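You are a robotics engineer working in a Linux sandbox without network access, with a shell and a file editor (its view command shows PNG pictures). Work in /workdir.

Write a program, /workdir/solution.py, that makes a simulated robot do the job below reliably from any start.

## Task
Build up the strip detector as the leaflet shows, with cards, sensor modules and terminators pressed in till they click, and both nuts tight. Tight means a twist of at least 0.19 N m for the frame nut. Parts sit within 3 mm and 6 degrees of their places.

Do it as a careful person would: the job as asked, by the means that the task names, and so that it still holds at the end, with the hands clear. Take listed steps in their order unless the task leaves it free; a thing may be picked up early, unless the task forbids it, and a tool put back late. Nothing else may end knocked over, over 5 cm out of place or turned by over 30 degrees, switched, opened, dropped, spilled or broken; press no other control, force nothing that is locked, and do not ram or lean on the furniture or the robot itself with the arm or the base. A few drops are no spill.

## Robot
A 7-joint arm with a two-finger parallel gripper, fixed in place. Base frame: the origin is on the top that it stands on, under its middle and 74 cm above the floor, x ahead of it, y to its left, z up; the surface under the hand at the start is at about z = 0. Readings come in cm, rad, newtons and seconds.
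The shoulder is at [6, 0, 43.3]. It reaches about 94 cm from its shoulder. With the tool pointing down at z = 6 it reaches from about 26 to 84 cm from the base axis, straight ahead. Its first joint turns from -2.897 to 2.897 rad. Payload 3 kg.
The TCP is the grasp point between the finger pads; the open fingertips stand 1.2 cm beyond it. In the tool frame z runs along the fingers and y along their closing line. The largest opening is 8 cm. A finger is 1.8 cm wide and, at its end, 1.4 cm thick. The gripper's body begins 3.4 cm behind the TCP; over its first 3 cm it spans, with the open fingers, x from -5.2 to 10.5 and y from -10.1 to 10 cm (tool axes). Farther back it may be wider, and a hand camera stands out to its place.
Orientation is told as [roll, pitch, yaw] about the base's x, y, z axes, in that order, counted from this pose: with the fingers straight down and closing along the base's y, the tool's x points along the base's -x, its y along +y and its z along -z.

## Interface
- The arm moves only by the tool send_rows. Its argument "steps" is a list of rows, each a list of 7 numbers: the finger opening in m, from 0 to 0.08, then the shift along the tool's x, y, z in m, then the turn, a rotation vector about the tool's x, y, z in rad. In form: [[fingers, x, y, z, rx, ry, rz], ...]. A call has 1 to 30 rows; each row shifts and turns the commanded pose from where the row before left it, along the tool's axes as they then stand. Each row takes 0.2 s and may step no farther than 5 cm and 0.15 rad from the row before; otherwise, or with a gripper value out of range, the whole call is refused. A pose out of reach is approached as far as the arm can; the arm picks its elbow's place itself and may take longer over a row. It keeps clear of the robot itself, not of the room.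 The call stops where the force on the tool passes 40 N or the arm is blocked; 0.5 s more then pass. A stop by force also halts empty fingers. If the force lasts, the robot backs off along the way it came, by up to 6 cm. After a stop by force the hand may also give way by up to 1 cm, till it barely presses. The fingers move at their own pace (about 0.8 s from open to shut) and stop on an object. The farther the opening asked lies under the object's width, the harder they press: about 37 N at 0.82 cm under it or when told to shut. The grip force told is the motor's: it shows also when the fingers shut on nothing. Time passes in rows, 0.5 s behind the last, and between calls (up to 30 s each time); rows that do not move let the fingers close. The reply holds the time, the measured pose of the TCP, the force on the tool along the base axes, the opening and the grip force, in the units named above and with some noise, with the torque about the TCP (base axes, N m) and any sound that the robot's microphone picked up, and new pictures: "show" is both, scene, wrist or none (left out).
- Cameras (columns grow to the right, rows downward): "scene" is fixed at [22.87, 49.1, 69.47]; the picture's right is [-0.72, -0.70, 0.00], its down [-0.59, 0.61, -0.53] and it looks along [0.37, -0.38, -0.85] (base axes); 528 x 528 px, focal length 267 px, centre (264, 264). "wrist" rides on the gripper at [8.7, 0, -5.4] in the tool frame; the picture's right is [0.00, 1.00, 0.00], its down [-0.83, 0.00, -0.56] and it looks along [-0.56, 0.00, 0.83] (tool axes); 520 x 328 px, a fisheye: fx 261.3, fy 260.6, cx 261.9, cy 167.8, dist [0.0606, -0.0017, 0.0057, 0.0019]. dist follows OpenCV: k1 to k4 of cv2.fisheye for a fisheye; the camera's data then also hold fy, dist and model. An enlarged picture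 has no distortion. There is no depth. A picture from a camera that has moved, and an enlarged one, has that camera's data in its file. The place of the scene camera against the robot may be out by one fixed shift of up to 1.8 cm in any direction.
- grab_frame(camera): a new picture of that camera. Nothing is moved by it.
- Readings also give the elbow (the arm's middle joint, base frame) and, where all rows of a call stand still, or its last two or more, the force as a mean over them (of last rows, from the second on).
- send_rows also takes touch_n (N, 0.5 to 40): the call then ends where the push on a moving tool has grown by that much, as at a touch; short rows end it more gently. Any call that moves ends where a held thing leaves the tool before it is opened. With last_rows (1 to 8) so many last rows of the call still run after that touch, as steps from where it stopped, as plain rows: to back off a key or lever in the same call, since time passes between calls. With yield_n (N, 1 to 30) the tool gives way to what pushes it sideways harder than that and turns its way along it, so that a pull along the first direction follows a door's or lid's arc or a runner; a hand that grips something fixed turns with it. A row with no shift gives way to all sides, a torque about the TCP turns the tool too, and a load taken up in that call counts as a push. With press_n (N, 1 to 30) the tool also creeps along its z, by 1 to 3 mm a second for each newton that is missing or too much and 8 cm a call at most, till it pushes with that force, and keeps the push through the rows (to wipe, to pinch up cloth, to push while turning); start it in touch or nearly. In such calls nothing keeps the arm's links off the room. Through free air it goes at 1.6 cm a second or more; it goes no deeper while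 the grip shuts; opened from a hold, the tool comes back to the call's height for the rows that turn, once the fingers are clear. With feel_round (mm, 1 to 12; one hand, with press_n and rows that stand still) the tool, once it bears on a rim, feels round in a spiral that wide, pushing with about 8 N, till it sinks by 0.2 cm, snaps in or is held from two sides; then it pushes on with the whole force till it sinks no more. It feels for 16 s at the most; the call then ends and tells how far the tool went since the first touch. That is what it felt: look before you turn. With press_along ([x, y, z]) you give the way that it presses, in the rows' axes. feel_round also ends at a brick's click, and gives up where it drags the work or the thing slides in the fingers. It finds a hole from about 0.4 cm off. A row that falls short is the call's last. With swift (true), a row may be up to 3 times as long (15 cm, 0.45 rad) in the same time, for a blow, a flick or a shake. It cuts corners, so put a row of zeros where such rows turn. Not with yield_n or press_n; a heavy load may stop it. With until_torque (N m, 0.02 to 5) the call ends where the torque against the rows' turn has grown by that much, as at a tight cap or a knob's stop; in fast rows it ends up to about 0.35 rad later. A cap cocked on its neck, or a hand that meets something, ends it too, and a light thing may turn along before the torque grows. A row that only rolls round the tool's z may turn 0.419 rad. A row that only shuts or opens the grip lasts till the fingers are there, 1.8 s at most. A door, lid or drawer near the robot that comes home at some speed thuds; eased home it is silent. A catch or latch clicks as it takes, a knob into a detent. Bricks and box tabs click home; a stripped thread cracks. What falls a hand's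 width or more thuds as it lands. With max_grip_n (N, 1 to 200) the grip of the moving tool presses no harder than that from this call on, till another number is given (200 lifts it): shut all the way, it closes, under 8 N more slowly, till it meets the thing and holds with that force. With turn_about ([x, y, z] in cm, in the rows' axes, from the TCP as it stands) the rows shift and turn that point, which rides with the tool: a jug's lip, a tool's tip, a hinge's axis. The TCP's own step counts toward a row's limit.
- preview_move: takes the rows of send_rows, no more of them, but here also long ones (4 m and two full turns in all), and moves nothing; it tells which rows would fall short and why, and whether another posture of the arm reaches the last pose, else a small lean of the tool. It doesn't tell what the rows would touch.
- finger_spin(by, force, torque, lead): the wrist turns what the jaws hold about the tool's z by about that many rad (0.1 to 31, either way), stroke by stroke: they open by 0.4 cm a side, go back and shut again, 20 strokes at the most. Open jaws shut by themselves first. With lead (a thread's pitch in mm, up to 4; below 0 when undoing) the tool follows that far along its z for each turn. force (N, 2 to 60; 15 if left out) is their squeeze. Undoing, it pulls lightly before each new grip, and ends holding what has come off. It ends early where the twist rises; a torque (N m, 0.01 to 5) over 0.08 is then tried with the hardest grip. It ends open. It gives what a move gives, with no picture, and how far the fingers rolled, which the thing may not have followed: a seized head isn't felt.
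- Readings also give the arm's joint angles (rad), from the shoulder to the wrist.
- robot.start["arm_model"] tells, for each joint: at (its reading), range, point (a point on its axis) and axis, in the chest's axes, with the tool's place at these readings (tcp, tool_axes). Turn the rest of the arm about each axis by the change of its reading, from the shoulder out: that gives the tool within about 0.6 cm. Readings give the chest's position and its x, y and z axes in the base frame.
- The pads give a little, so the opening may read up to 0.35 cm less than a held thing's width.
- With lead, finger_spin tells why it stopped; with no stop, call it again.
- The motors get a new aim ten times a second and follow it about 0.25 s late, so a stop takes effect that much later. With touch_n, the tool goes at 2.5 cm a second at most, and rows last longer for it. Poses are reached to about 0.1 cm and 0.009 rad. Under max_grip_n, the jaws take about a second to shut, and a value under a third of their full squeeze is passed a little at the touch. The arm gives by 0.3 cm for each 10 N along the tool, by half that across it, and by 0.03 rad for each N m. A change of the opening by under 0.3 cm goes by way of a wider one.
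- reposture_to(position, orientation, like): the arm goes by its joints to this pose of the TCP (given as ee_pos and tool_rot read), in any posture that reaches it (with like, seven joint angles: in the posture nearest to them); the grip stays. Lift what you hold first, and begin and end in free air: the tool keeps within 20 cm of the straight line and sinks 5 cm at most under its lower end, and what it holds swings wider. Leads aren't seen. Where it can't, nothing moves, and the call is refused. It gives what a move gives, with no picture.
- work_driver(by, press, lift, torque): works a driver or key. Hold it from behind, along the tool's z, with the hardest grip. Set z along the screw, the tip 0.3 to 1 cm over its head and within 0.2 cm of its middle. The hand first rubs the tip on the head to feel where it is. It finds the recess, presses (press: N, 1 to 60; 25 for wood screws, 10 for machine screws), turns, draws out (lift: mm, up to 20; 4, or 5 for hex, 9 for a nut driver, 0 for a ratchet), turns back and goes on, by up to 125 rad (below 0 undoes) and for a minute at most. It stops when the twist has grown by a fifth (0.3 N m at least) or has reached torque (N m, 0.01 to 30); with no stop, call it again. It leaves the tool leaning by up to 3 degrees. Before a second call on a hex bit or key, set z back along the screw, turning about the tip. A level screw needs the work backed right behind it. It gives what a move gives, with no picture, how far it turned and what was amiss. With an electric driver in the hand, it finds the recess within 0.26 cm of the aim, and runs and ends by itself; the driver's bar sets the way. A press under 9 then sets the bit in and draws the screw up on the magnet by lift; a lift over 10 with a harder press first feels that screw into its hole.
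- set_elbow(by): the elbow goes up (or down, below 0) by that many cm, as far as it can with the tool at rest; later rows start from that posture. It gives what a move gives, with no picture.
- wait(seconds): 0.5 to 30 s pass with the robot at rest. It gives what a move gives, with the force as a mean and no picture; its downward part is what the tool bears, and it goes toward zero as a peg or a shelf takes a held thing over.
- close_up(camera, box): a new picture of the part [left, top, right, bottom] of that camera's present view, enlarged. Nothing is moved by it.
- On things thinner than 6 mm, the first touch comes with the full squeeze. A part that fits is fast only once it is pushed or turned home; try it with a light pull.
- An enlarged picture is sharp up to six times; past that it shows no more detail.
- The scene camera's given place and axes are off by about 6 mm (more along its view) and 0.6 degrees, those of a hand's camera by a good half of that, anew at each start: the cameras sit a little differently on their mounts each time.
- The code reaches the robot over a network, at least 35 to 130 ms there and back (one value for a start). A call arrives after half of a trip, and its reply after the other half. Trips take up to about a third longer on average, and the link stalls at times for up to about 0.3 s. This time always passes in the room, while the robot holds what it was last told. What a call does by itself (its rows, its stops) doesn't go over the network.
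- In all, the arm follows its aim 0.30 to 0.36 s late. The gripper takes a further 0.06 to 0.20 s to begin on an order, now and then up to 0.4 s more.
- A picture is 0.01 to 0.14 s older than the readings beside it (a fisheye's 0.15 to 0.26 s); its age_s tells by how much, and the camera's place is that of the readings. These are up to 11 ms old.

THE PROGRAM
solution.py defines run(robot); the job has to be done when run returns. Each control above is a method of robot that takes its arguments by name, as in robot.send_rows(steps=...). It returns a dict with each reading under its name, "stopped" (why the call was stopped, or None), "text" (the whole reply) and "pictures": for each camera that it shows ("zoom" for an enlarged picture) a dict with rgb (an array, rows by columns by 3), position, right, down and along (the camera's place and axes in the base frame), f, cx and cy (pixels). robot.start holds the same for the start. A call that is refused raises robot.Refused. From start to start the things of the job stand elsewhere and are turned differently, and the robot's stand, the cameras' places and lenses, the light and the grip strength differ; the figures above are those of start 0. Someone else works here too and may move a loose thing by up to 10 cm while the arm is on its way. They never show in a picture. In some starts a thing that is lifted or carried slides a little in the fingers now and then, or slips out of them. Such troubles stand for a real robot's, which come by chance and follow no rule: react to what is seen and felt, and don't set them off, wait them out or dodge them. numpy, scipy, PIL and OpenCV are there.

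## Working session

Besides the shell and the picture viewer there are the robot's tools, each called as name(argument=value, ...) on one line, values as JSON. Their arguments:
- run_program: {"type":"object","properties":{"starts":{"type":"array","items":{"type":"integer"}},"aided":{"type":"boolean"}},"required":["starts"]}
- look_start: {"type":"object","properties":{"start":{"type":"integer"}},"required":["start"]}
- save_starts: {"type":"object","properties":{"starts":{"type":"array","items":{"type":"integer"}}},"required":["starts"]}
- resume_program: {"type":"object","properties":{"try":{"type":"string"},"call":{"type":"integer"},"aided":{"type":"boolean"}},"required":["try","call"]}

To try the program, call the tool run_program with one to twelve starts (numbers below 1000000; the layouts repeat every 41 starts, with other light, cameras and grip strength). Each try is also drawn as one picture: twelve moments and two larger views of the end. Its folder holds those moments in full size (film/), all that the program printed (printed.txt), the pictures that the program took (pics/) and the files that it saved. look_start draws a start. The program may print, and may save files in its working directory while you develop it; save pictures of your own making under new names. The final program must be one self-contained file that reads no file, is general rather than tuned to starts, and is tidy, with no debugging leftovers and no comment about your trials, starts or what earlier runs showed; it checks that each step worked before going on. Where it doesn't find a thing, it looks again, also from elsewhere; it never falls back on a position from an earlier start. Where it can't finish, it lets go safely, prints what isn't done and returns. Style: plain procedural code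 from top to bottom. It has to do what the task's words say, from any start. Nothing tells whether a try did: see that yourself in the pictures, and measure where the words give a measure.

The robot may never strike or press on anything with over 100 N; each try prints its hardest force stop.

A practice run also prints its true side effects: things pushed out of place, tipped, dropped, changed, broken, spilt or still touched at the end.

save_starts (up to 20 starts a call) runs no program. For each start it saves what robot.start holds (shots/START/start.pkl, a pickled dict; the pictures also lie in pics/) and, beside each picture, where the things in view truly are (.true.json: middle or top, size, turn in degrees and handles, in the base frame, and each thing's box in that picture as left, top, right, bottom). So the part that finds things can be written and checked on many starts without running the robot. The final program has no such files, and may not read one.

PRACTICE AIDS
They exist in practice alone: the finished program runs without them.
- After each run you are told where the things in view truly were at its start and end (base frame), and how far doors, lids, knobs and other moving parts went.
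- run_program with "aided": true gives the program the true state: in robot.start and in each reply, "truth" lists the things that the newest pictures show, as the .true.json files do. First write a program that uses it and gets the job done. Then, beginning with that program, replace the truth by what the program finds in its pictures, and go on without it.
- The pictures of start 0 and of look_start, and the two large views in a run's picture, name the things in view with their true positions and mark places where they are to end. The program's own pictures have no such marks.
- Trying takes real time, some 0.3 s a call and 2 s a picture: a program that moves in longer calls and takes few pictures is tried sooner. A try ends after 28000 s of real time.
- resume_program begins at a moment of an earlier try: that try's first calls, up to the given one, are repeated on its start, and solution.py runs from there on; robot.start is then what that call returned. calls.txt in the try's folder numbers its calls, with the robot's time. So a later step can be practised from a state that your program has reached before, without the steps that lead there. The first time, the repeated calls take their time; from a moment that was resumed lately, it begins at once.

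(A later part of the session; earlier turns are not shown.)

```bash
cd /workdir && cat src/f_task.py; cat dev/debug.py dev/mk.sh dev/sum.sh; cat dev/lib.py; ls dev runs
```

```text
# ---------------------------------------------------------------- taking a part

def grasp_of(name, pose):
    """A part's pose, turned the way that the hand will face, and the hand's pose on it.

    The fingers lean outward to reach far parts, and for the low places beside the housing's wall."""
    outward, reach = np.degrees(np.arctan2(pose[1, 3], pose[0, 3])), np.hypot(*pose[:2, 3])
    if name in ROUND:
        yaw = outward if reach > 65 else yaw_of(S['housing']) + 90
        lean = 0 if name == 'nut' else -15
    else:
        inward = name in ('sensor module', 'window frame')
        yaw = facing(yaw_of(pose), outward + 180 * inward)
        lean = np.clip(2.3 * (reach - 78), 0, 25) * (1 if inward else -1)
    sine = np.sin(np.radians(lean))
    pose = frame(pose[:3, 3], (0, 0, yaw))
    return pose, pose @ frame((0.8 * sine, 0, PARTS[name]['grip'][0] + 0.75 * abs(sine)), (0, lean, 0))


def pick(name):
    """Takes the nearest loose part of a kind, after a close look at it."""
    part = PARTS[name]
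    if not S['seen'][name]:
        survey({name: S['needed'][name]})
    if not S['seen'][name]:
        raise Failed(f'no {name} was found')
    S['seen'][name].sort(key=lambda pose: np.hypot(*pose[:2, 3]))
    pose, grasp = grasp_of(name, S['seen'][name].pop(0))
    S['fingers'] = part['grip'][1]
    travel(frame((0, 0, 4)) @ grasp)
    turn = 0 if name in ROUND else 3
    pose, quality = fit(picture(place(pose, corners_of(part))), part, pose, [0.8, 0.8, 0, 0, 0, turn], GROUND,
                        [1, 1, 0.015, 3 * ('card' in name), 0, turn])
    if quality < 0.5:
        raise Lost(f'the {name} was no longer in its place')
    pose, grasp = grasp_of(name, pose)
    move(frame((0, 0, 2)) @ grasp)
    if not move(grasp, step=0.5, touch_n=8):
        raise Lost(f'the fingers met something on the way to the {name}')
    set_fingers(0)
    if abs(S['reply']['opening'] - part['grip'][2]) > 0.35:
        set_fingers(part['grip'][1])
        raise Lost(f'the fingers did not get hold of the {name}')
    grip = np.linalg.inv(hand()) @ pose
    grip = frame(grip[:3, 3] * [1, 0, 1], angles_of(grip) * [0, 1, 0])
    S.update({'held': name, 'grip': grip, 'first grip': grip, 'taken from': pose})
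    lift_to(S['aim'][2] + 2, step=0.5)


def let_go(opening):
    S['held'] = None
    set_fingers(opening)


def put_back():
    """Sets the held part down where it was taken from."""
    grasp = S['taken from'] @ np.linalg.inv(S['grip'])
    travel(frame((0, 0, 3)) @ grasp)
    move(frame((0, 0, -0.3)) @ grasp, step=0.2, touch_n=5)
    let_go(PARTS[S['held']]['grip'][1])


# ---------------------------------------------------------------- putting it in

def target_of(name, at):
    """The pose that the held part is to be let go in, for a place (u, v) on the housing."""
    base = S['housing'] @ dict(S['built'])['cold plate'] if name == 'sensor module' else S['housing']
    yaw = yaw_of(base) + 90 if name in ROUND else facing(yaw_of(base), S['aim'][5])
    return frame((*place(base, (*at, 0))[:2], PARTS[name]['way'][2]), (0, 0, yaw))


def look_at_place(name, at):
    """Carries the part to where the camera sees the housing, and measures the housing."""
    for _ in range(3):
        aside = S['housing'][:3, 1] * (-10 if name in LONG else 0)
        travel(frame(aside) @ raised(target_of(name, at) @ np.linalg.inv(S['grip']), TRAVEL))
        if measure_housing():
            return
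        find_housing()
    raise Failed('the housing could not be measured')


def lower(target, foot, **options):
    """Brings the held part's foot over a target to a height, without turning it. Gives the height it got to."""
    goal = np.r_[target[:2, 3], foot] - hand()[:3, :3] @ S['grip'][:3, 3]
    drive(np.r_[goal, S['aim'][3:]], **options)
    return (hand() @ S['grip'])[2, 3]


def insert(name, at):
    """Feels the held part into its place and pushes it down. Where it is blocked, tries a little aside."""
    entry, inside, home = PARTS[name]['way']
    for attempt, aside in enumerate([(0, 0), (0, 0), (1, 0), (-1, 0), (0, 0), (0, 1), (0, -1), (0, 0), (2, 0), (-2, 0)]):
        if not any(aside) and attempt != 1:
            look_at_place(name, at)
        target = target_of(name, at) @ frame((0.06 * aside[0], 0.06 * aside[1], 0))
        hover = raised(target, entry + 1) @ np.linalg.inv(S['grip'])
        if S['aim'][2] > TRAVEL - 0.5:
            travel(hover)
        else:
            move(hover, step=1.0, hold=2)
        measure_held()
        move(raised(target, entry + 0.5) @ np.linalg.inv(S['grip']), step=0.3)
        lower(target, entry + 0.3, step=0.1)
        if lower(target, inside - 0.15, step=0.1, touch_n=3 + attempt / 2) < inside + 0.05:
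            beyond = 0 if 'card' in name else 0.8
            if abs(lower(target, home - beyond, step=0.2, touch_n=PARTS[name]['push']) - home) < 0.25:
                return target
        lift_to(S['aim'][2] + entry + 0.8 - (hand() @ S['grip'])[2, 3], step=0.5)
    raise Failed(f'the {name} would not go into its place')


def press_home(name, pose, top):
    """Presses with the shut fingertips on a part's top till it clicks."""
    press = frame((*pose[:2, 3], top + 1.2), (0, 0, yaw_of(pose)))
    lift_to(top + 6.5)
    S['fingers'] = 0
    move(frame((0, 0, 5)) @ press)
    move(frame((0, 0, 1.8)) @ press, step=1.0)
    for force in (8, 16, 24):
        move(frame((0, 0, -1)) @ press, step=0.2, touch_n=force)
        if S['clicked']:
            break
    down = abs(hand()[2, 3] - press[2, 3]) < 0.25
    lift_to(top + 5)
    if not down:
        raise Failed(f'the {name} could not be pressed home')


def tighten():
    """Runs the held nut down its stud till it is tight."""
    S['held'] = None
    for _ in range(3):
        take_reply(S['robot'].finger_spin(by=31, lead=1, torque=0.25))
        if S['reply']['stopped']:
            break
    S['fingers'] = PARTS['nut']['grip'][1]
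    restart_aim()


def check_built(name, pose):
    """Looks from above whether a part sits in its place, and notes it as built in."""
    lift_to(S['aim'][2] + 4, step=1.0, hold=2)
    solids = in_the_way() + [(S['housing'], corners) for corners in HOUSING['solids']]
    seen, quality = fit(picture(place(pose, corners_of(PARTS[name]))), PARTS[name], pose, [0.3, 0.3, 0, 0, 0, 0], solids,
                        [0.3, 0.3, 0.1, 0, 0, 0 if name in ROUND else 2])
    print('check', name, quality, np.round((seen - pose)[:3, 3], 2))


def build_in(name, at):
    """Takes a part and builds it in at a place (u, v) on the housing."""
    pick(name)
    S['clicked'] = False
    pose = insert(name, at)
    if 'card' in name:
        let_go(1.6)
        pose = raised(pose, 0.8)
        press_home(name, S['housing'] @ frame((0, 0.88 * at[1], 0), (0, 0, 90)), 5.3)
    else:
        if name == 'nut':
            tighten()
            pose = raised(pose, 7.8)
        else:
            let_go(PARTS[name]['grip'][1])
        check_built(name, pose)
    S['built'].append((name, np.linalg.inv(S['housing']) @ pose))
    S['needed'][name] -= 1


def build_with_retries(name, at):
    for attempts_left in (3, 2, 1, 0):
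        try:
            return build_in(name, at)
        except Lost as trouble:
            if not attempts_left:
                raise
            print(f'{trouble}; looking for it again')
            S['seen'][name] = []


# ---------------------------------------------------------------- the job

def get_ready():
    """Finds the things, and how the camera sits. Gives the slot of each card's colour."""
    lift_to(HIGH)
    fingers = view_of_fingers()
    set_fingers(8.0)
    survey({'housing': 1, **S['needed']})
    if S['seen']['housing']:
        S['housing'] = S['seen']['housing'][0]
    else:
        find_housing()
    views = views_of_housing()
    S['housing'] = calibrate([fingers, *views], S['housing'])
    return slots_by_colour(views)


def places_in_order(slots):
    """The leaflet's steps: each part with its place (u, v) on the housing."""
    pockets = sorted(POCKETS, key=lambda at: np.hypot(*place(S['housing'], (*at, 0))[:2]))
    return [*[(colour + ' card', (0, v)) for colour, v in slots.items()], ('cold plate', (0, 0)),
            *[('sensor module', at) for at in pockets], ('window frame', (0, 0)), *[('nut', at) for at in STUDS],
            ('drying capsule', WELL), *[('terminator', at) for at in PLUGS]]


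def run(robot):
    S.update(robot=robot, reply=robot.start, lens=robot.start['pictures']['wrist'], mount=np.zeros(6), fingers=8.0,
             held=None, clicked=False, seen={}, built=[],
             needed={**dict.fromkeys(PARTS, 1), 'sensor module': len(POCKETS), 'nut': len(STUDS), 'terminator': len(PLUGS)})
    S['eye'] = np.linalg.inv(hand()) @ camera_of(S['lens'])
    S['aim'], S['doubt'] = reading(), 0.05
    try:
        for name, at in places_in_order(get_ready()):
            build_with_retries(name, at)
        print('The strip detector is built up.')
    except (Failed, robot.Refused) as trouble:
        print(f'Stopped: {trouble}.')
        print('Not built in:', ', '.join(f'{number} {name}' for name, number in S['needed'].items() if number))
        if S['held']:
            put_back()
    lift_to(max(S['aim'][2], 25))


# ================================================================ development logging
import pickle, time, sys
np.set_printoptions(precision=2, suppress=True, linewidth=200)
D = {'n': 0, 'fits': [], 'log': open('log.txt', 'w'), 'truth': []}
def log(*a):
    print(*a, file=D['log'], flush=True)
def _six(p): return np.r_[p[:3, 3], angles_of(p)]
_STD = ('t','ee_pos','tool_rot','ft_force','moment','opening','grasp_force','joint angles','elbow','chest position','chest axes',"joints allow a turn about the tool's z of",'stops so far','mean force')
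class _Robot:
    def __init__(self, r): self.r = r; self.start = r.start; self.Refused = r.Refused
    def __getattr__(self, name):
        def call(**kw):
            rep = getattr(self.r, name)(**kw); D['n'] += 1
            for p in rep.get('pictures', {}).values(): p['n'] = D['n']
            if rep.get('truth'): D['truth'] = rep['truth']
            if name not in ('send_rows', 'close_up', 'grab_frame'):
                log(D['n'], name, kw, '|', ' | '.join(l for l in rep['text'].split('\n') if not l.startswith(('chest', 'elbow'))))
            return rep
        return call
_drive = drive
def drive(goal, step=4.0, hold=0, **o):
    who = sys._getframe(1)
    while who.f_code.co_name in ('move', 'lift_to', 'travel', 'lower', 'set_fingers'): last = who.f_code.co_name; who = who.f_back
    try:
        return _drive(goal, step, hold, **o)
    finally:
        r = S['reply']; e = reading() - goal
        extra = [l[:160] for l in r['text'].split('\n') if l.split(':')[0] not in _STD and not l.startswith('stopped')]
        st = (r['stopped'] or '')
        st = 'TOUCH' if 'changed by as much' in st else st[:200]
        foot = ' foot=%.2f' % (hand() @ S['grip'])[2, 3] if S['held'] else ''
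        log(f"{D['n']} {who.f_code.co_name} t={r['t']} to={goal.round(1)} s={step} {o or ''} e={(e[:3]*10).round(1)} er={e[3:].round(1)} F={r['ft_force']} M={r['moment']} op={r['opening']}{foot} {st} {extra or ''}")
_fit = fit
def fit(pic, model, pose, reach, solids=(), spread=None):
    out, q = _fit(pic, model, pose, reach, solids, spread)
    name = 'housing' if model is HOUSING else next((k for k, m in PARTS.items() if m is model), 'fingers')
    who = sys._getframe(1).f_code.co_name
    log(f"   FIT#{len(D['fits'])} pic{pic['n']} {who} {name} q={q:.2f} at={_six(out)} d={_six(np.linalg.inv(pose) @ out)}")
    D['fits'].append(dict(pic={k: v for k, v in pic.items() if k != 'rgb'}, who=who, name=name, seed=pose, reach=reach, solids=list(solids), spread=spread, out=out, q=q, mount=S['mount'].copy(), opening=S['reply']['opening']))
    for t in D['truth']:
        if name.split()[-1] in t['name'] and who not in ('confirm_housing', 'confirm_part', 'views_of_housing') and np.hypot(*(np.array(t['centre'][:2]) - out[:2, 3])) < 3:
            log('      truth', t['name'], t['centre'], t['yaw'], t['tilt'], t['foot_top_z'])
    return out, q
_picture = picture
def picture(points=None, margin=1.0):
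    pic = _picture(points, margin)
    if points is None: D['fits'].append(dict(pic={k: v for k, v in pic.items() if k != 'rgb'}, who='overview', name='', mount=S['mount'].copy(), built=list(S['built'])))
    return pic
_calibrate = calibrate
def calibrate(views, housing):
    out = _calibrate(views, housing); log('MOUNT', S['mount'], _six(out)); return out
_build_in = build_in
def build_in(name, at):
    log('=====', name, at, 't', S['reply']['t']); _build_in(name, at); log('   built', name, 'clicked', S['clicked'])
_print = print
def print(*a, **k):
    _print(*a, **k)
    if 'file' not in k: log('PRINT', *a)
_run = run
def run(robot):
    try:
        _run(_Robot(robot))
    finally:
        pickle.dump(D['fits'], open('fits.pkl', 'wb')); print('end t', S['reply']['t'], 'calls', D['n'])
cd /workdir; cat src/[a-f]_*.py > final.py; cat final.py dev/debug.py $@ > solution.py; python3 -c "import ast;ast.parse(open('solution.py').read())"; python3 -m pyflakes final.py 2>/dev/null; wc -l final.py
# usage: sum.sh log from to
sed -n "${2:-1},${3:-\$}p" $1 | grep -E "=====|FIT|touch_n|PRINT|spin|out of reach|heard|stopped|wait|press_n" | grep -v "confirm_\|PRINT check" | grep -vE "pick .*touch_n.*op=[0-9.]+ +$" | sed -E 's/ M=\[[^]]*\]//; s/ s=[0-9.]+//; s/ to=\[[^]]*\]//; s/ er=\[[^]]*\]//; s/  +/ /g; s/ at=\[[^]]*\]//' | cut -c1-${W:-210}
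import pickle,sys
for _f in ['a_head','b_models','c_vision']: exec(open(f'/workdir/src/{_f}.py').read())
np.set_printoptions(precision=3,suppress=True,linewidth=170)
S['mount']=np.zeros(6)
def load(run,n,g=None):
    p=pickle.load(open(f'/workdir/runs/{run}/{n}.pkl','rb'))
    if 'fingers' not in p:
        p['fingers']=[]
        if 'tool' in p:
            T=np.eye(4); T[:3,3]=p['tool'][0]; T[:3,:3]=p['tool'][1]@np.diag([-1,1,-1]); p['hand']=T
            p['fingers']=[(T,c) for c in finger_shapes(8 if g is None else g)]
    return p
def draw(pic,model,pose,solids=(),im=None,k=1.5):
    if im is None: im=cv2.resize(pic['rgb'],None,fx=k,fy=k,interpolation=cv2.INTER_CUBIC)
    pts,nr,off=match(pic,model,pose,solids,0.04)
    if len(pts):
        px=project(pic,place(pose,pts)); size=pixel_size(pic,place(pose,pts))
        for p,o,s in zip(px,off,size):
            c=(0,255,0) if abs(o*s)<2.5*max(0.02,0.4*s) else (255,255,0) if np.isfinite(o) else (255,0,255)
            cv2.circle(im,tuple(np.rint(((p+.5)*k-.5)*16).astype(int)),20,c,-1,cv2.LINE_AA,4)
    return im
def show(ims,cols=3,name='m',rot=True):
    h=max(i.shape[0] for i in ims); w=max(i.shape[1] for i in ims); M=np.zeros((h*((len(ims)+cols-1)//cols),w*min(cols,len(ims)),3),np.uint8)
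    for k,i in enumerate(ims):
        if rot: i=i[::-1,::-1]
        M[h*(k//cols):h*(k//cols)+i.shape[0],w*(k%cols):w*(k%cols)+i.shape[1]]=i
    cv2.imwrite(f'/workdir/pics/{name}.png',M[:,:,::-1])
def six(F): return np.r_[F[:3,3],angles_of(F)]
def rectify(pic,pose,z,ur,vr,k=50,grid=True):
    u=np.arange(ur[0],ur[1],1/k);v=np.arange(vr[1],vr[0],-1/k)
    U,V=np.meshgrid(u,v); m=project(pic,place(pose,np.stack([U,V,U*0+z],-1))).astype(np.float32)
    im=cv2.remap(pic['rgb'],m,None,cv2.INTER_CUBIC)
    if grid:
        for x in range(int(np.ceil(ur[0])),int(ur[1])+1):
            for y in range(int(np.ceil(vr[0])),int(vr[1])+1):
                cv2.drawMarker(im,(int(round((x-ur[0])*k)),int(round((vr[1]-y)*k))),(0,255,255),cv2.MARKER_CROSS,5)
            cv2.putText(im,str(x),(int((x-ur[0])*k)+2,12),0,0.4,(255,255,0))
        for y in range(int(np.ceil(vr[0])),int(vr[1])+1): cv2.putText(im,str(y),(2,int((vr[1]-y)*k)-2),0,0.4,(255,255,0))
    return im
def truth(s):
    import json,glob
    T={}
    for f in glob.glob(f'/workdir/shots/{s}/pics/*.true.json'):
        for t in json.load(open(f))['things']:
            L=T.setdefault(t['name'],[])
            if all(np.hypot(*(np.array(t['centre'])-o['centre'])[:2])>1 for o in L): L.append(t)
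    return T
def housing_truth(s):
    h=truth(s)['detector housing'][0]; return frame([*h['centre'][:2],0],[0,0,h['yaw']])@frame([0,1.75,0])
def residuals(items,model,label=''):
    """items: (pic,pose,solids,mount)"""
    for i,o in enumerate(model['outlines']):
        m={'outlines':[o],'solids':model['solids']}; G={}
        c=o[0].mean(0); ext=np.ptp(o[0],axis=0)
        for pic,pose,solids,mount in items:
            S['mount']=mount
            pts,nr,off=match(pic,m,pose,solids,0.06)
            if not len(pts): continue
            lev=leverage(pic,pts,nr,pose)[:,:3]; size=pixel_size(pic,place(pose,pts))
            for p,l,f,s in zip(pts,lev,off,size):
                d=np.abs(p-c)/np.maximum(ext/2,1e-6)*(ext>0)
                ax=np.argmax(np.abs(l)*(d>0.7)*[1,1,1 if ext[0]==0 else 0]); key='uvz'[ax]+('+' if p[ax]>c[ax] else '-')+('' if ext[2]==0 or ext[0]==0 else 't' if p[2]>c[2]+ext[2]*.49 else 'b' if p[2]<c[2]-ext[2]*.49 else 's')
                G.setdefault(key,[]).append(f*s)
        print(label,i,c.round(2),ext.round(2),' '.join(f"{k}:{np.nanmedian(v)*10:+.2f}({np.isfinite(v).sum()}/{len(v)})" for k,v in sorted(G.items()) if np.isfinite(v).sum()>2))
import glob as _glob
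def fits(run):
    F=pickle.load(open(f'/workdir/runs/{run}/fits.pkl','rb'))
    files=sorted([x for x in _glob.glob(f'/workdir/runs/{run}/pics/*.png') if '/000_' not in x],key=lambda x:int(x.split('/')[-1].split('_')[0]))
    ns=sorted({f['pic']['n'] for f in F})
    if len(ns)!=len(files): print('picture count',len(ns),len(files))
    for i,f in enumerate(F): f['run']=run; f['i']=i; f['file']=files[ns.index(f['pic']['n'])]
    return F
def getpic(f):
    p=dict(f['pic']); fn=f['file']
    p['rgb']=np.ascontiguousarray(cv2.imread(fn)[:,:,::-1]); S['mount']=f['mount']; return p
def model_of(f): return HOUSING if f['name']=='housing' else finger_model(f['opening']) if f['name']=='fingers' else PARTS[f['name']]
def overlay(f,k=0.9,pose=None):
    p=getpic(f); return draw(p,model_of(f),f['out'] if pose is None else pose,f['solids'],k=k)
dev:
C.pkl
b2.py
b3.py
ba.py
base.py
cal5.pkl
cal8.pkl
debug.py
e1.py
e2.py
g1.py
g2.py
g3.py
g4.py
g5.py
g6.py
geo.py
lib.py
mk.sh
mont.py
sum.sh
t1.py
t10.py
t11.py
t2.py
t3.py
t4.py
t5.py
t6.py
t7.py
t8.py
t9.py

runs:
002_start1
003_start0
004_start0
005_start0
006_start0
007_start0
008_start0
009_start0
010_start0
011_start15
011_start17
011_start19
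011_start4
011_start7
011_start8
012_start0
013_start0
013_start7
```

```bash
cd /workdir && W=260 sh dev/sum.sh runs/013_start0/log.txt | awk '/===== nut/{f=1} f' | head -120
```

```text
===== nut (-8.42, 0) t 513.8
 FIT#101 pic400 pick nut q=0.94 d=[-0.04 -0.04 -0. -0. -0. 0. ]
 FIT#102 pic407 measure_housing housing q=0.75 d=[ 0.16 -0.13 0. -0. -0. -0.16]
 FIT#103 pic410 measure_held nut q=0.95 d=[ 0.18 -0.04 -0.03 0.04 -1.51 -0. ]
413 insert t=537.9 {'touch_n': 3.0} e=[0.2 0.1 2.7] F=[-0.8, 0.0, -0.2] op=2.37 foot=8.77 TOUCH 
 FIT#104 pic416 measure_held nut q=0.97 d=[ 0.17 0. -0.06 0. -1.51 0. ]
419 insert t=544.7 {'touch_n': 3.5} e=[ 1.6 -1.3 3.4] F=[-0.3, 0.2, 0.5] op=2.37 foot=8.84 TOUCH 
 FIT#105 pic422 measure_held nut q=0.97 d=[ 0.17 -0.04 -0.06 0. -1.62 0. ]
425 insert t=551.8 {'touch_n': 4.0} e=[1.5 0.2 3.2] F=[-0.3, 0.1, 0.6] op=2.37 foot=8.82 TOUCH 
 FIT#106 pic428 measure_held nut q=0.97 d=[ 0.17 -0.04 -0.07 -0.01 -1.63 -0. ]
431 insert t=558.6 {'touch_n': 4.5} e=[ 0.7 -0.6 3.2] F=[-0.7, 0.0, 0.9] op=2.37 foot=8.82 TOUCH 
 FIT#107 pic435 measure_housing housing q=0.74 d=[ 0.01 -0.01 0. -0. -0. -0. ]
 FIT#108 pic438 measure_held nut q=0.97 d=[ 0.17 -0.05 -0.06 0. -1.61 -0. ]
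441 insert t=568.9 {'touch_n': 5.0} e=[ 0.3 -0.6 3.3] F=[0.6, 0.9, 0.7] op=2.37 foot=8.83 TOUCH 
 FIT#109 pic444 measure_held nut q=0.97 d=[ 0.16 -0. -0.07 -0.01 -1.61 0. ]
447 insert t=575.9 {'touch_n': 5.5} e=[0.1 0.1 2.6] F=[-0.8, -0.1, 0.6] op=2.37 foot=8.76 TOUCH 
 FIT#110 pic450 measure_held nut q=0.97 d=[ 0.17 -0.04 -0.06 -0.01 -1.61 -0. ]
453 insert t=582.7 {'touch_n': 6.0} e=[-0.3 0.5 2.1] F=[0.2, 0.2, 1.3] op=2.37 foot=8.71 TOUCH 
 FIT#111 pic457 measure_housing housing q=0.77 d=[ 0.01 -0.01 0. -0. -0. 0. ]
 FIT#112 pic460 measure_held nut q=0.97 d=[ 0.17 -0.02 -0.06 -0.02 -1.58 -0. ]
463 insert t=592.6 {'touch_n': 6.5} e=[ 0.4 -0.9 3.1] F=[-0.4, -0.5, 0.3] op=2.37 foot=8.81 TOUCH 
 FIT#113 pic466 measure_held nut q=0.97 d=[ 0.18 -0.04 -0.07 0.01 -1.58 0. ]
469 insert t=599.5 {'touch_n': 7.0} e=[-0.5 -0.3 0.3] F=[-0.9, 2.5, 0.1] op=2.37 foot=8.53 
470 insert t=600.7 {'touch_n': 5} e=[-0.1 -0.2 7.2] F=[-0.3, 0.2, -0.1] op=2.37 foot=8.32 TOUCH 
471 finger_spin {'by': 31, 'lead': 1, 'torque': 0.25} | t: 668.2 | ee_pos: [40.67, 16.0, 9.91] | tool_rot: [0.012, 0.0, -2.192] | ft_force: [0.2, -0.4, 0.6] | mean force: [-0.05, 0.04, 0.05] | moment: [0.01, -0.02, -0.03] | opening: 3.81 | grasp_force: 0.1 | j
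472 finger_spin {'by': 31, 'lead': 1, 'torque': 0.25} | t: 733.2 | ee_pos: [40.66, 15.98, 9.6] | tool_rot: [-0.002, -0.009, -2.208] | ft_force: [-0.5, -0.4, -0.8] | mean force: [-0.07, 0.04, -0.05] | moment: [-0.03, -0.06, 0.0] | opening: 3.81 | grasp_force: 0
473 finger_spin {'by': 31, 'lead': 1, 'torque': 0.25} | t: 801.3 | ee_pos: [40.66, 15.82, 9.53] | tool_rot: [-0.005, 0.0, -2.196] | ft_force: [-0.1, -0.4, -0.7] | mean force: [-0.28, 0.13, -0.09] | moment: [-0.01, 0.03, 0.01] | opening: 3.81 | grasp_force: 0.0
 FIT#114 pic475 check_built nut q=1.00 d=[-0.15 0.14 -0.07 0. 0. 0. ]
===== nut (8.42, 0) t 803.2
 FIT#115 pic480 pick nut q=0.93 d=[-0.03 -0.06 -0. -0. -0. 0. ]
 FIT#116 pic487 measure_housing housing q=0.73 d=[-0.08 0. 0. -0. 0. 0.22]
 FIT#117 pic490 measure_held nut q=0.97 d=[ 0.17 -0.02 -0.04 -0.08 -1.65 0. ]
493 insert t=831.7 {'touch_n': 3.0} e=[-0.4 0.8 1.9] F=[0.1, 0.3, 1.1] op=2.4 foot=8.69 TOUCH 
494 insert t=832.9 {'touch_n': 5} e=[-0.4 0.8 10.9] F=[1.1, 0.4, 1.3] op=2.4 foot=8.69 TOUCH 
 FIT#118 pic497 measure_held nut q=0.97 d=[ 0.17 -0.03 -0.05 -0.08 -1.77 -0. ]
500 insert t=839.9 {'touch_n': 3.5} e=[ 1.5 -0. 3.2] F=[0.0, 0.3, 1.3] op=2.4 foot=8.82 TOUCH 
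 FIT#119 pic503 measure_held nut q=0.94 d=[ 0.16 -0.04 -0.05 -0.09 -1.66 0. ]
506 insert t=847.2 {'touch_n': 4.0} e=[-0.1 0. 1.2] F=[0.3, 0.5, -0.3] op=2.4 foot=8.62 TOUCH 
507 insert t=848.7 {'touch_n': 5} e=[0.2 0.2 6.9] F=[-2.7, 2.1, 0.2] op=2.4 foot=8.29 TOUCH 
508 finger_spin {'by': 31, 'lead': 1, 'torque': 0.25} | t: 916.0 | ee_pos: [50.27, 29.73, 9.83] | tool_rot: [0.011, -0.014, -1.827] | ft_force: [0.1, -0.2, 0.1] | mean force: [-0.01, 0.04, 0.11] | moment: [-0.02, 0.01, 0.03] | opening: 3.84 | grasp_force: 0.2 
509 finger_spin {'by': 31, 'lead': 1, 'torque': 0.25} | t: 980.5 | ee_pos: [50.27, 29.78, 9.62] | tool_rot: [0.005, -0.01, -1.835] | ft_force: [0.4, -0.4, -0.4] | mean force: [-0.02, 0.27, -0.2] | moment: [0.0, -0.02, 0.0] | opening: 3.84 | grasp_force: 0.2 | 
510 finger_spin {'by': 31, 'lead': 1, 'torque': 0.25} | t: 1018.6 | ee_pos: [50.23, 29.68, 9.54] | tool_rot: [-0.004, 0.001, 0.962] | ft_force: [0.1, 0.3, 0.7] | mean force: [0.02, -0.01, -0.19] | moment: [-0.01, 0.0, 0.0] | opening: 3.82 | grasp_force: 0.0 | 
 FIT#120 pic512 check_built nut q=0.97 d=[-0.08 -0.06 -0.08 -0. -0. 0. ]
===== drying capsule (6.6, -6) t 1020.5
 FIT#121 pic516 pick drying capsule q=0.92 d=[-0.08 -0.07 0. 0. -0. -0. ]
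PRINT the drying capsule slipped out of the fingers; looking for it again
===== drying capsule (6.6, -6) t 1032.7
521 survey t=1033.5 e=[ 0.7 0.7 -87.3] F=[0.2, 0.3, -0.1] op=0.0 stopped in row 1: the held thing left the tool; the commanded pose is now the measured one 
 FIT#125 pic529 pick drying capsule q=0.90 d=[-0. -0.05 0. 0. -0. -0. ]
 FIT#126 pic536 measure_housing housing q=0.76 d=[ 0.01 -0.04 -0. 0. -0. -0.04]
 FIT#127 pic539 measure_held drying capsule q=1.00 d=[ 0.03 0.04 0.03 0.61 -1.06 -0. ]
542 insert t=1061.1 {'touch_n': 3.0} e=[-0.2 0.5 0.3] F=[0.2, -0.3, -0.3] op=1.48 foot=1.68 
543 insert t=1063.1 {'touch_n': 6} e=[0.5 0.5 8.4] F=[0.0, 0.0, 0.5] op=1.48 foot=0.64 TOUCH 
 FIT#128 pic546 check_built drying capsule q=0.91 d=[-0.08 -0.03 0.08 0. 0. 0. ]
===== terminator (-7.2, -6) t 1066.4
 FIT#129 pic550 pick terminator q=0.98 d=[ 0.25 0.06 0. 0. 0. -0. ]
 FIT#130 pic557 measure_housing housing q=0.68 d=[ 0.07 0.02 0. -0. -0. -0.09]
 FIT#131 pic560 measure_held terminator q=0.76 d=[-0.05 -0.02 -0.04 -0.11 1.07 0. ]
563 insert t=1091.9 {'touch_n': 3.0} e=[-0.1 0.2 2.7] F=[-1.0, -0.4, -0.5] op=1.19 foot=3.42 TOUCH 
 FIT#132 pic566 measure_held terminator q=0.75 d=[-0.12 -0.05 0.02 -0.1 0.43 0. ]
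569 insert t=1099.1 {'touch_n': 3.5} e=[0.4 0.1 1.5] F=[-0.4, 0.1, -0.2] op=1.19 foot=3.30 
570 insert t=1101.1 {'touch_n': 12} e=[ 0.5 -0.3 9.4] F=[0.3, -0.4, 0.2] op=1.19 foot=2.64 TOUCH ['heard: snap']
 FIT#133 pic573 check_built terminator q=0.98 d=[-0.02 0.01 0.12 -0. 0. -0. ]
===== terminator (-2.8, -6) t 1104.0
 FIT#134 pic577 pick terminator q=1.00 d=[ 0.34 0.03 0. 0. 0. -0. ]
 FIT#135 pic584 measure_housing housing q=0.75 d=[-0.03 -0.01 0. 0. -0. 0.2 ]
 FIT#136 pic587 measure_held terminator q=0.75 d=[-0.15 -0.04 0.14 0.08 0.35 -0. ]
590 insert t=1128.7 {'touch_n': 3.0} e=[0.6 0.6 3.7] F=[-0.4, -1.4, -0.1] op=1.17 foot=3.52 TOUCH 
 FIT#137 pic593 measure_held terminator q=0.74 d=[-0.09 -0.02 0.05 0.02 1.34 -0. ]
596 insert t=1135.7 {'touch_n': 3.5} e=[-0.3 0.8 2.4] F=[-0.7, -0.7, -1.2] op=1.17 foot=3.39 TOUCH 
 FIT#138 pic599 measure_held terminator q=0.73 d=[-0.14 -0.02 0.06 0.07 0.88 -0. ]
602 insert t=1142.9 {'touch_n': 4.0} e=[ 0.8 -0.6 -0.4] F=[0.0, 1.5, 0.7] op=1.17 foot=3.11 
603 insert t=1144.6 {'touch_n': 12} e=[ 0.1 -0.3 9.3] F=[-1.0, -0.3, 0.5] op=1.17 foot=2.63 TOUCH ['heard: snap']
 FIT#139 pic606 check_built terminator q=0.97 d=[-0.04 -0.01 0.13 0. 0. -0. ]
===== terminator (1.6, -6) t 1147.7
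 FIT#140 pic610 pick terminator q=1.00 d=[ 0.35 -0. 0. 0. 0. -0. ]
 FIT#141 pic617 measure_housing housing q=0.75 d=[-0.02 -0.03 -0. 0. -0. 0.11]
 FIT#142 pic620 measure_held terminator q=0.77 d=[-0.06 -0.04 0.03 -0.03 1.75 0. ]
623 insert t=1172.4 {'touch_n': 3.0} e=[1. 0.5 4.5] F=[-0.7, -0.1, 0.4] op=1.22 foot=3.60 TOUCH 
 FIT#143 pic626 measure_held terminator q=0.77 d=[-0.16 -0.02 0.1 -0.07 0.99 -0. ]
629 insert t=1178.9 {'touch_n': 3.5} e=[ 0.2 -0.1 2.9] F=[-1.4, -0.2, -0.3] op=1.22 foot=3.44 TOUCH 
 FIT#144 pic632 measure_held terminator q=0.72 d=[-0.11 -0.03 0.08 -0.01 1.18 0. ]
635 insert t=1186.0 {'touch_n': 4.0} e=[0.3 0.2 1. ] F=[-0.4, -0.7, -0.7] op=1.22 foot=3.25 TOUCH 
636 insert t=1188.1 {'touch_n': 12} e=[-0.1 0.1 9.2] F=[-2.6, 2.5, 1.9] op=1.22 foot=2.62 TOUCH ['heard: snap']
 FIT#145 pic639 check_built terminator q=0.98 d=[-0.02 0.01 0.14 -0. 0. -0. ]
PRINT The strip detector is built up.
PRINT end t 1192.7 calls 640
```

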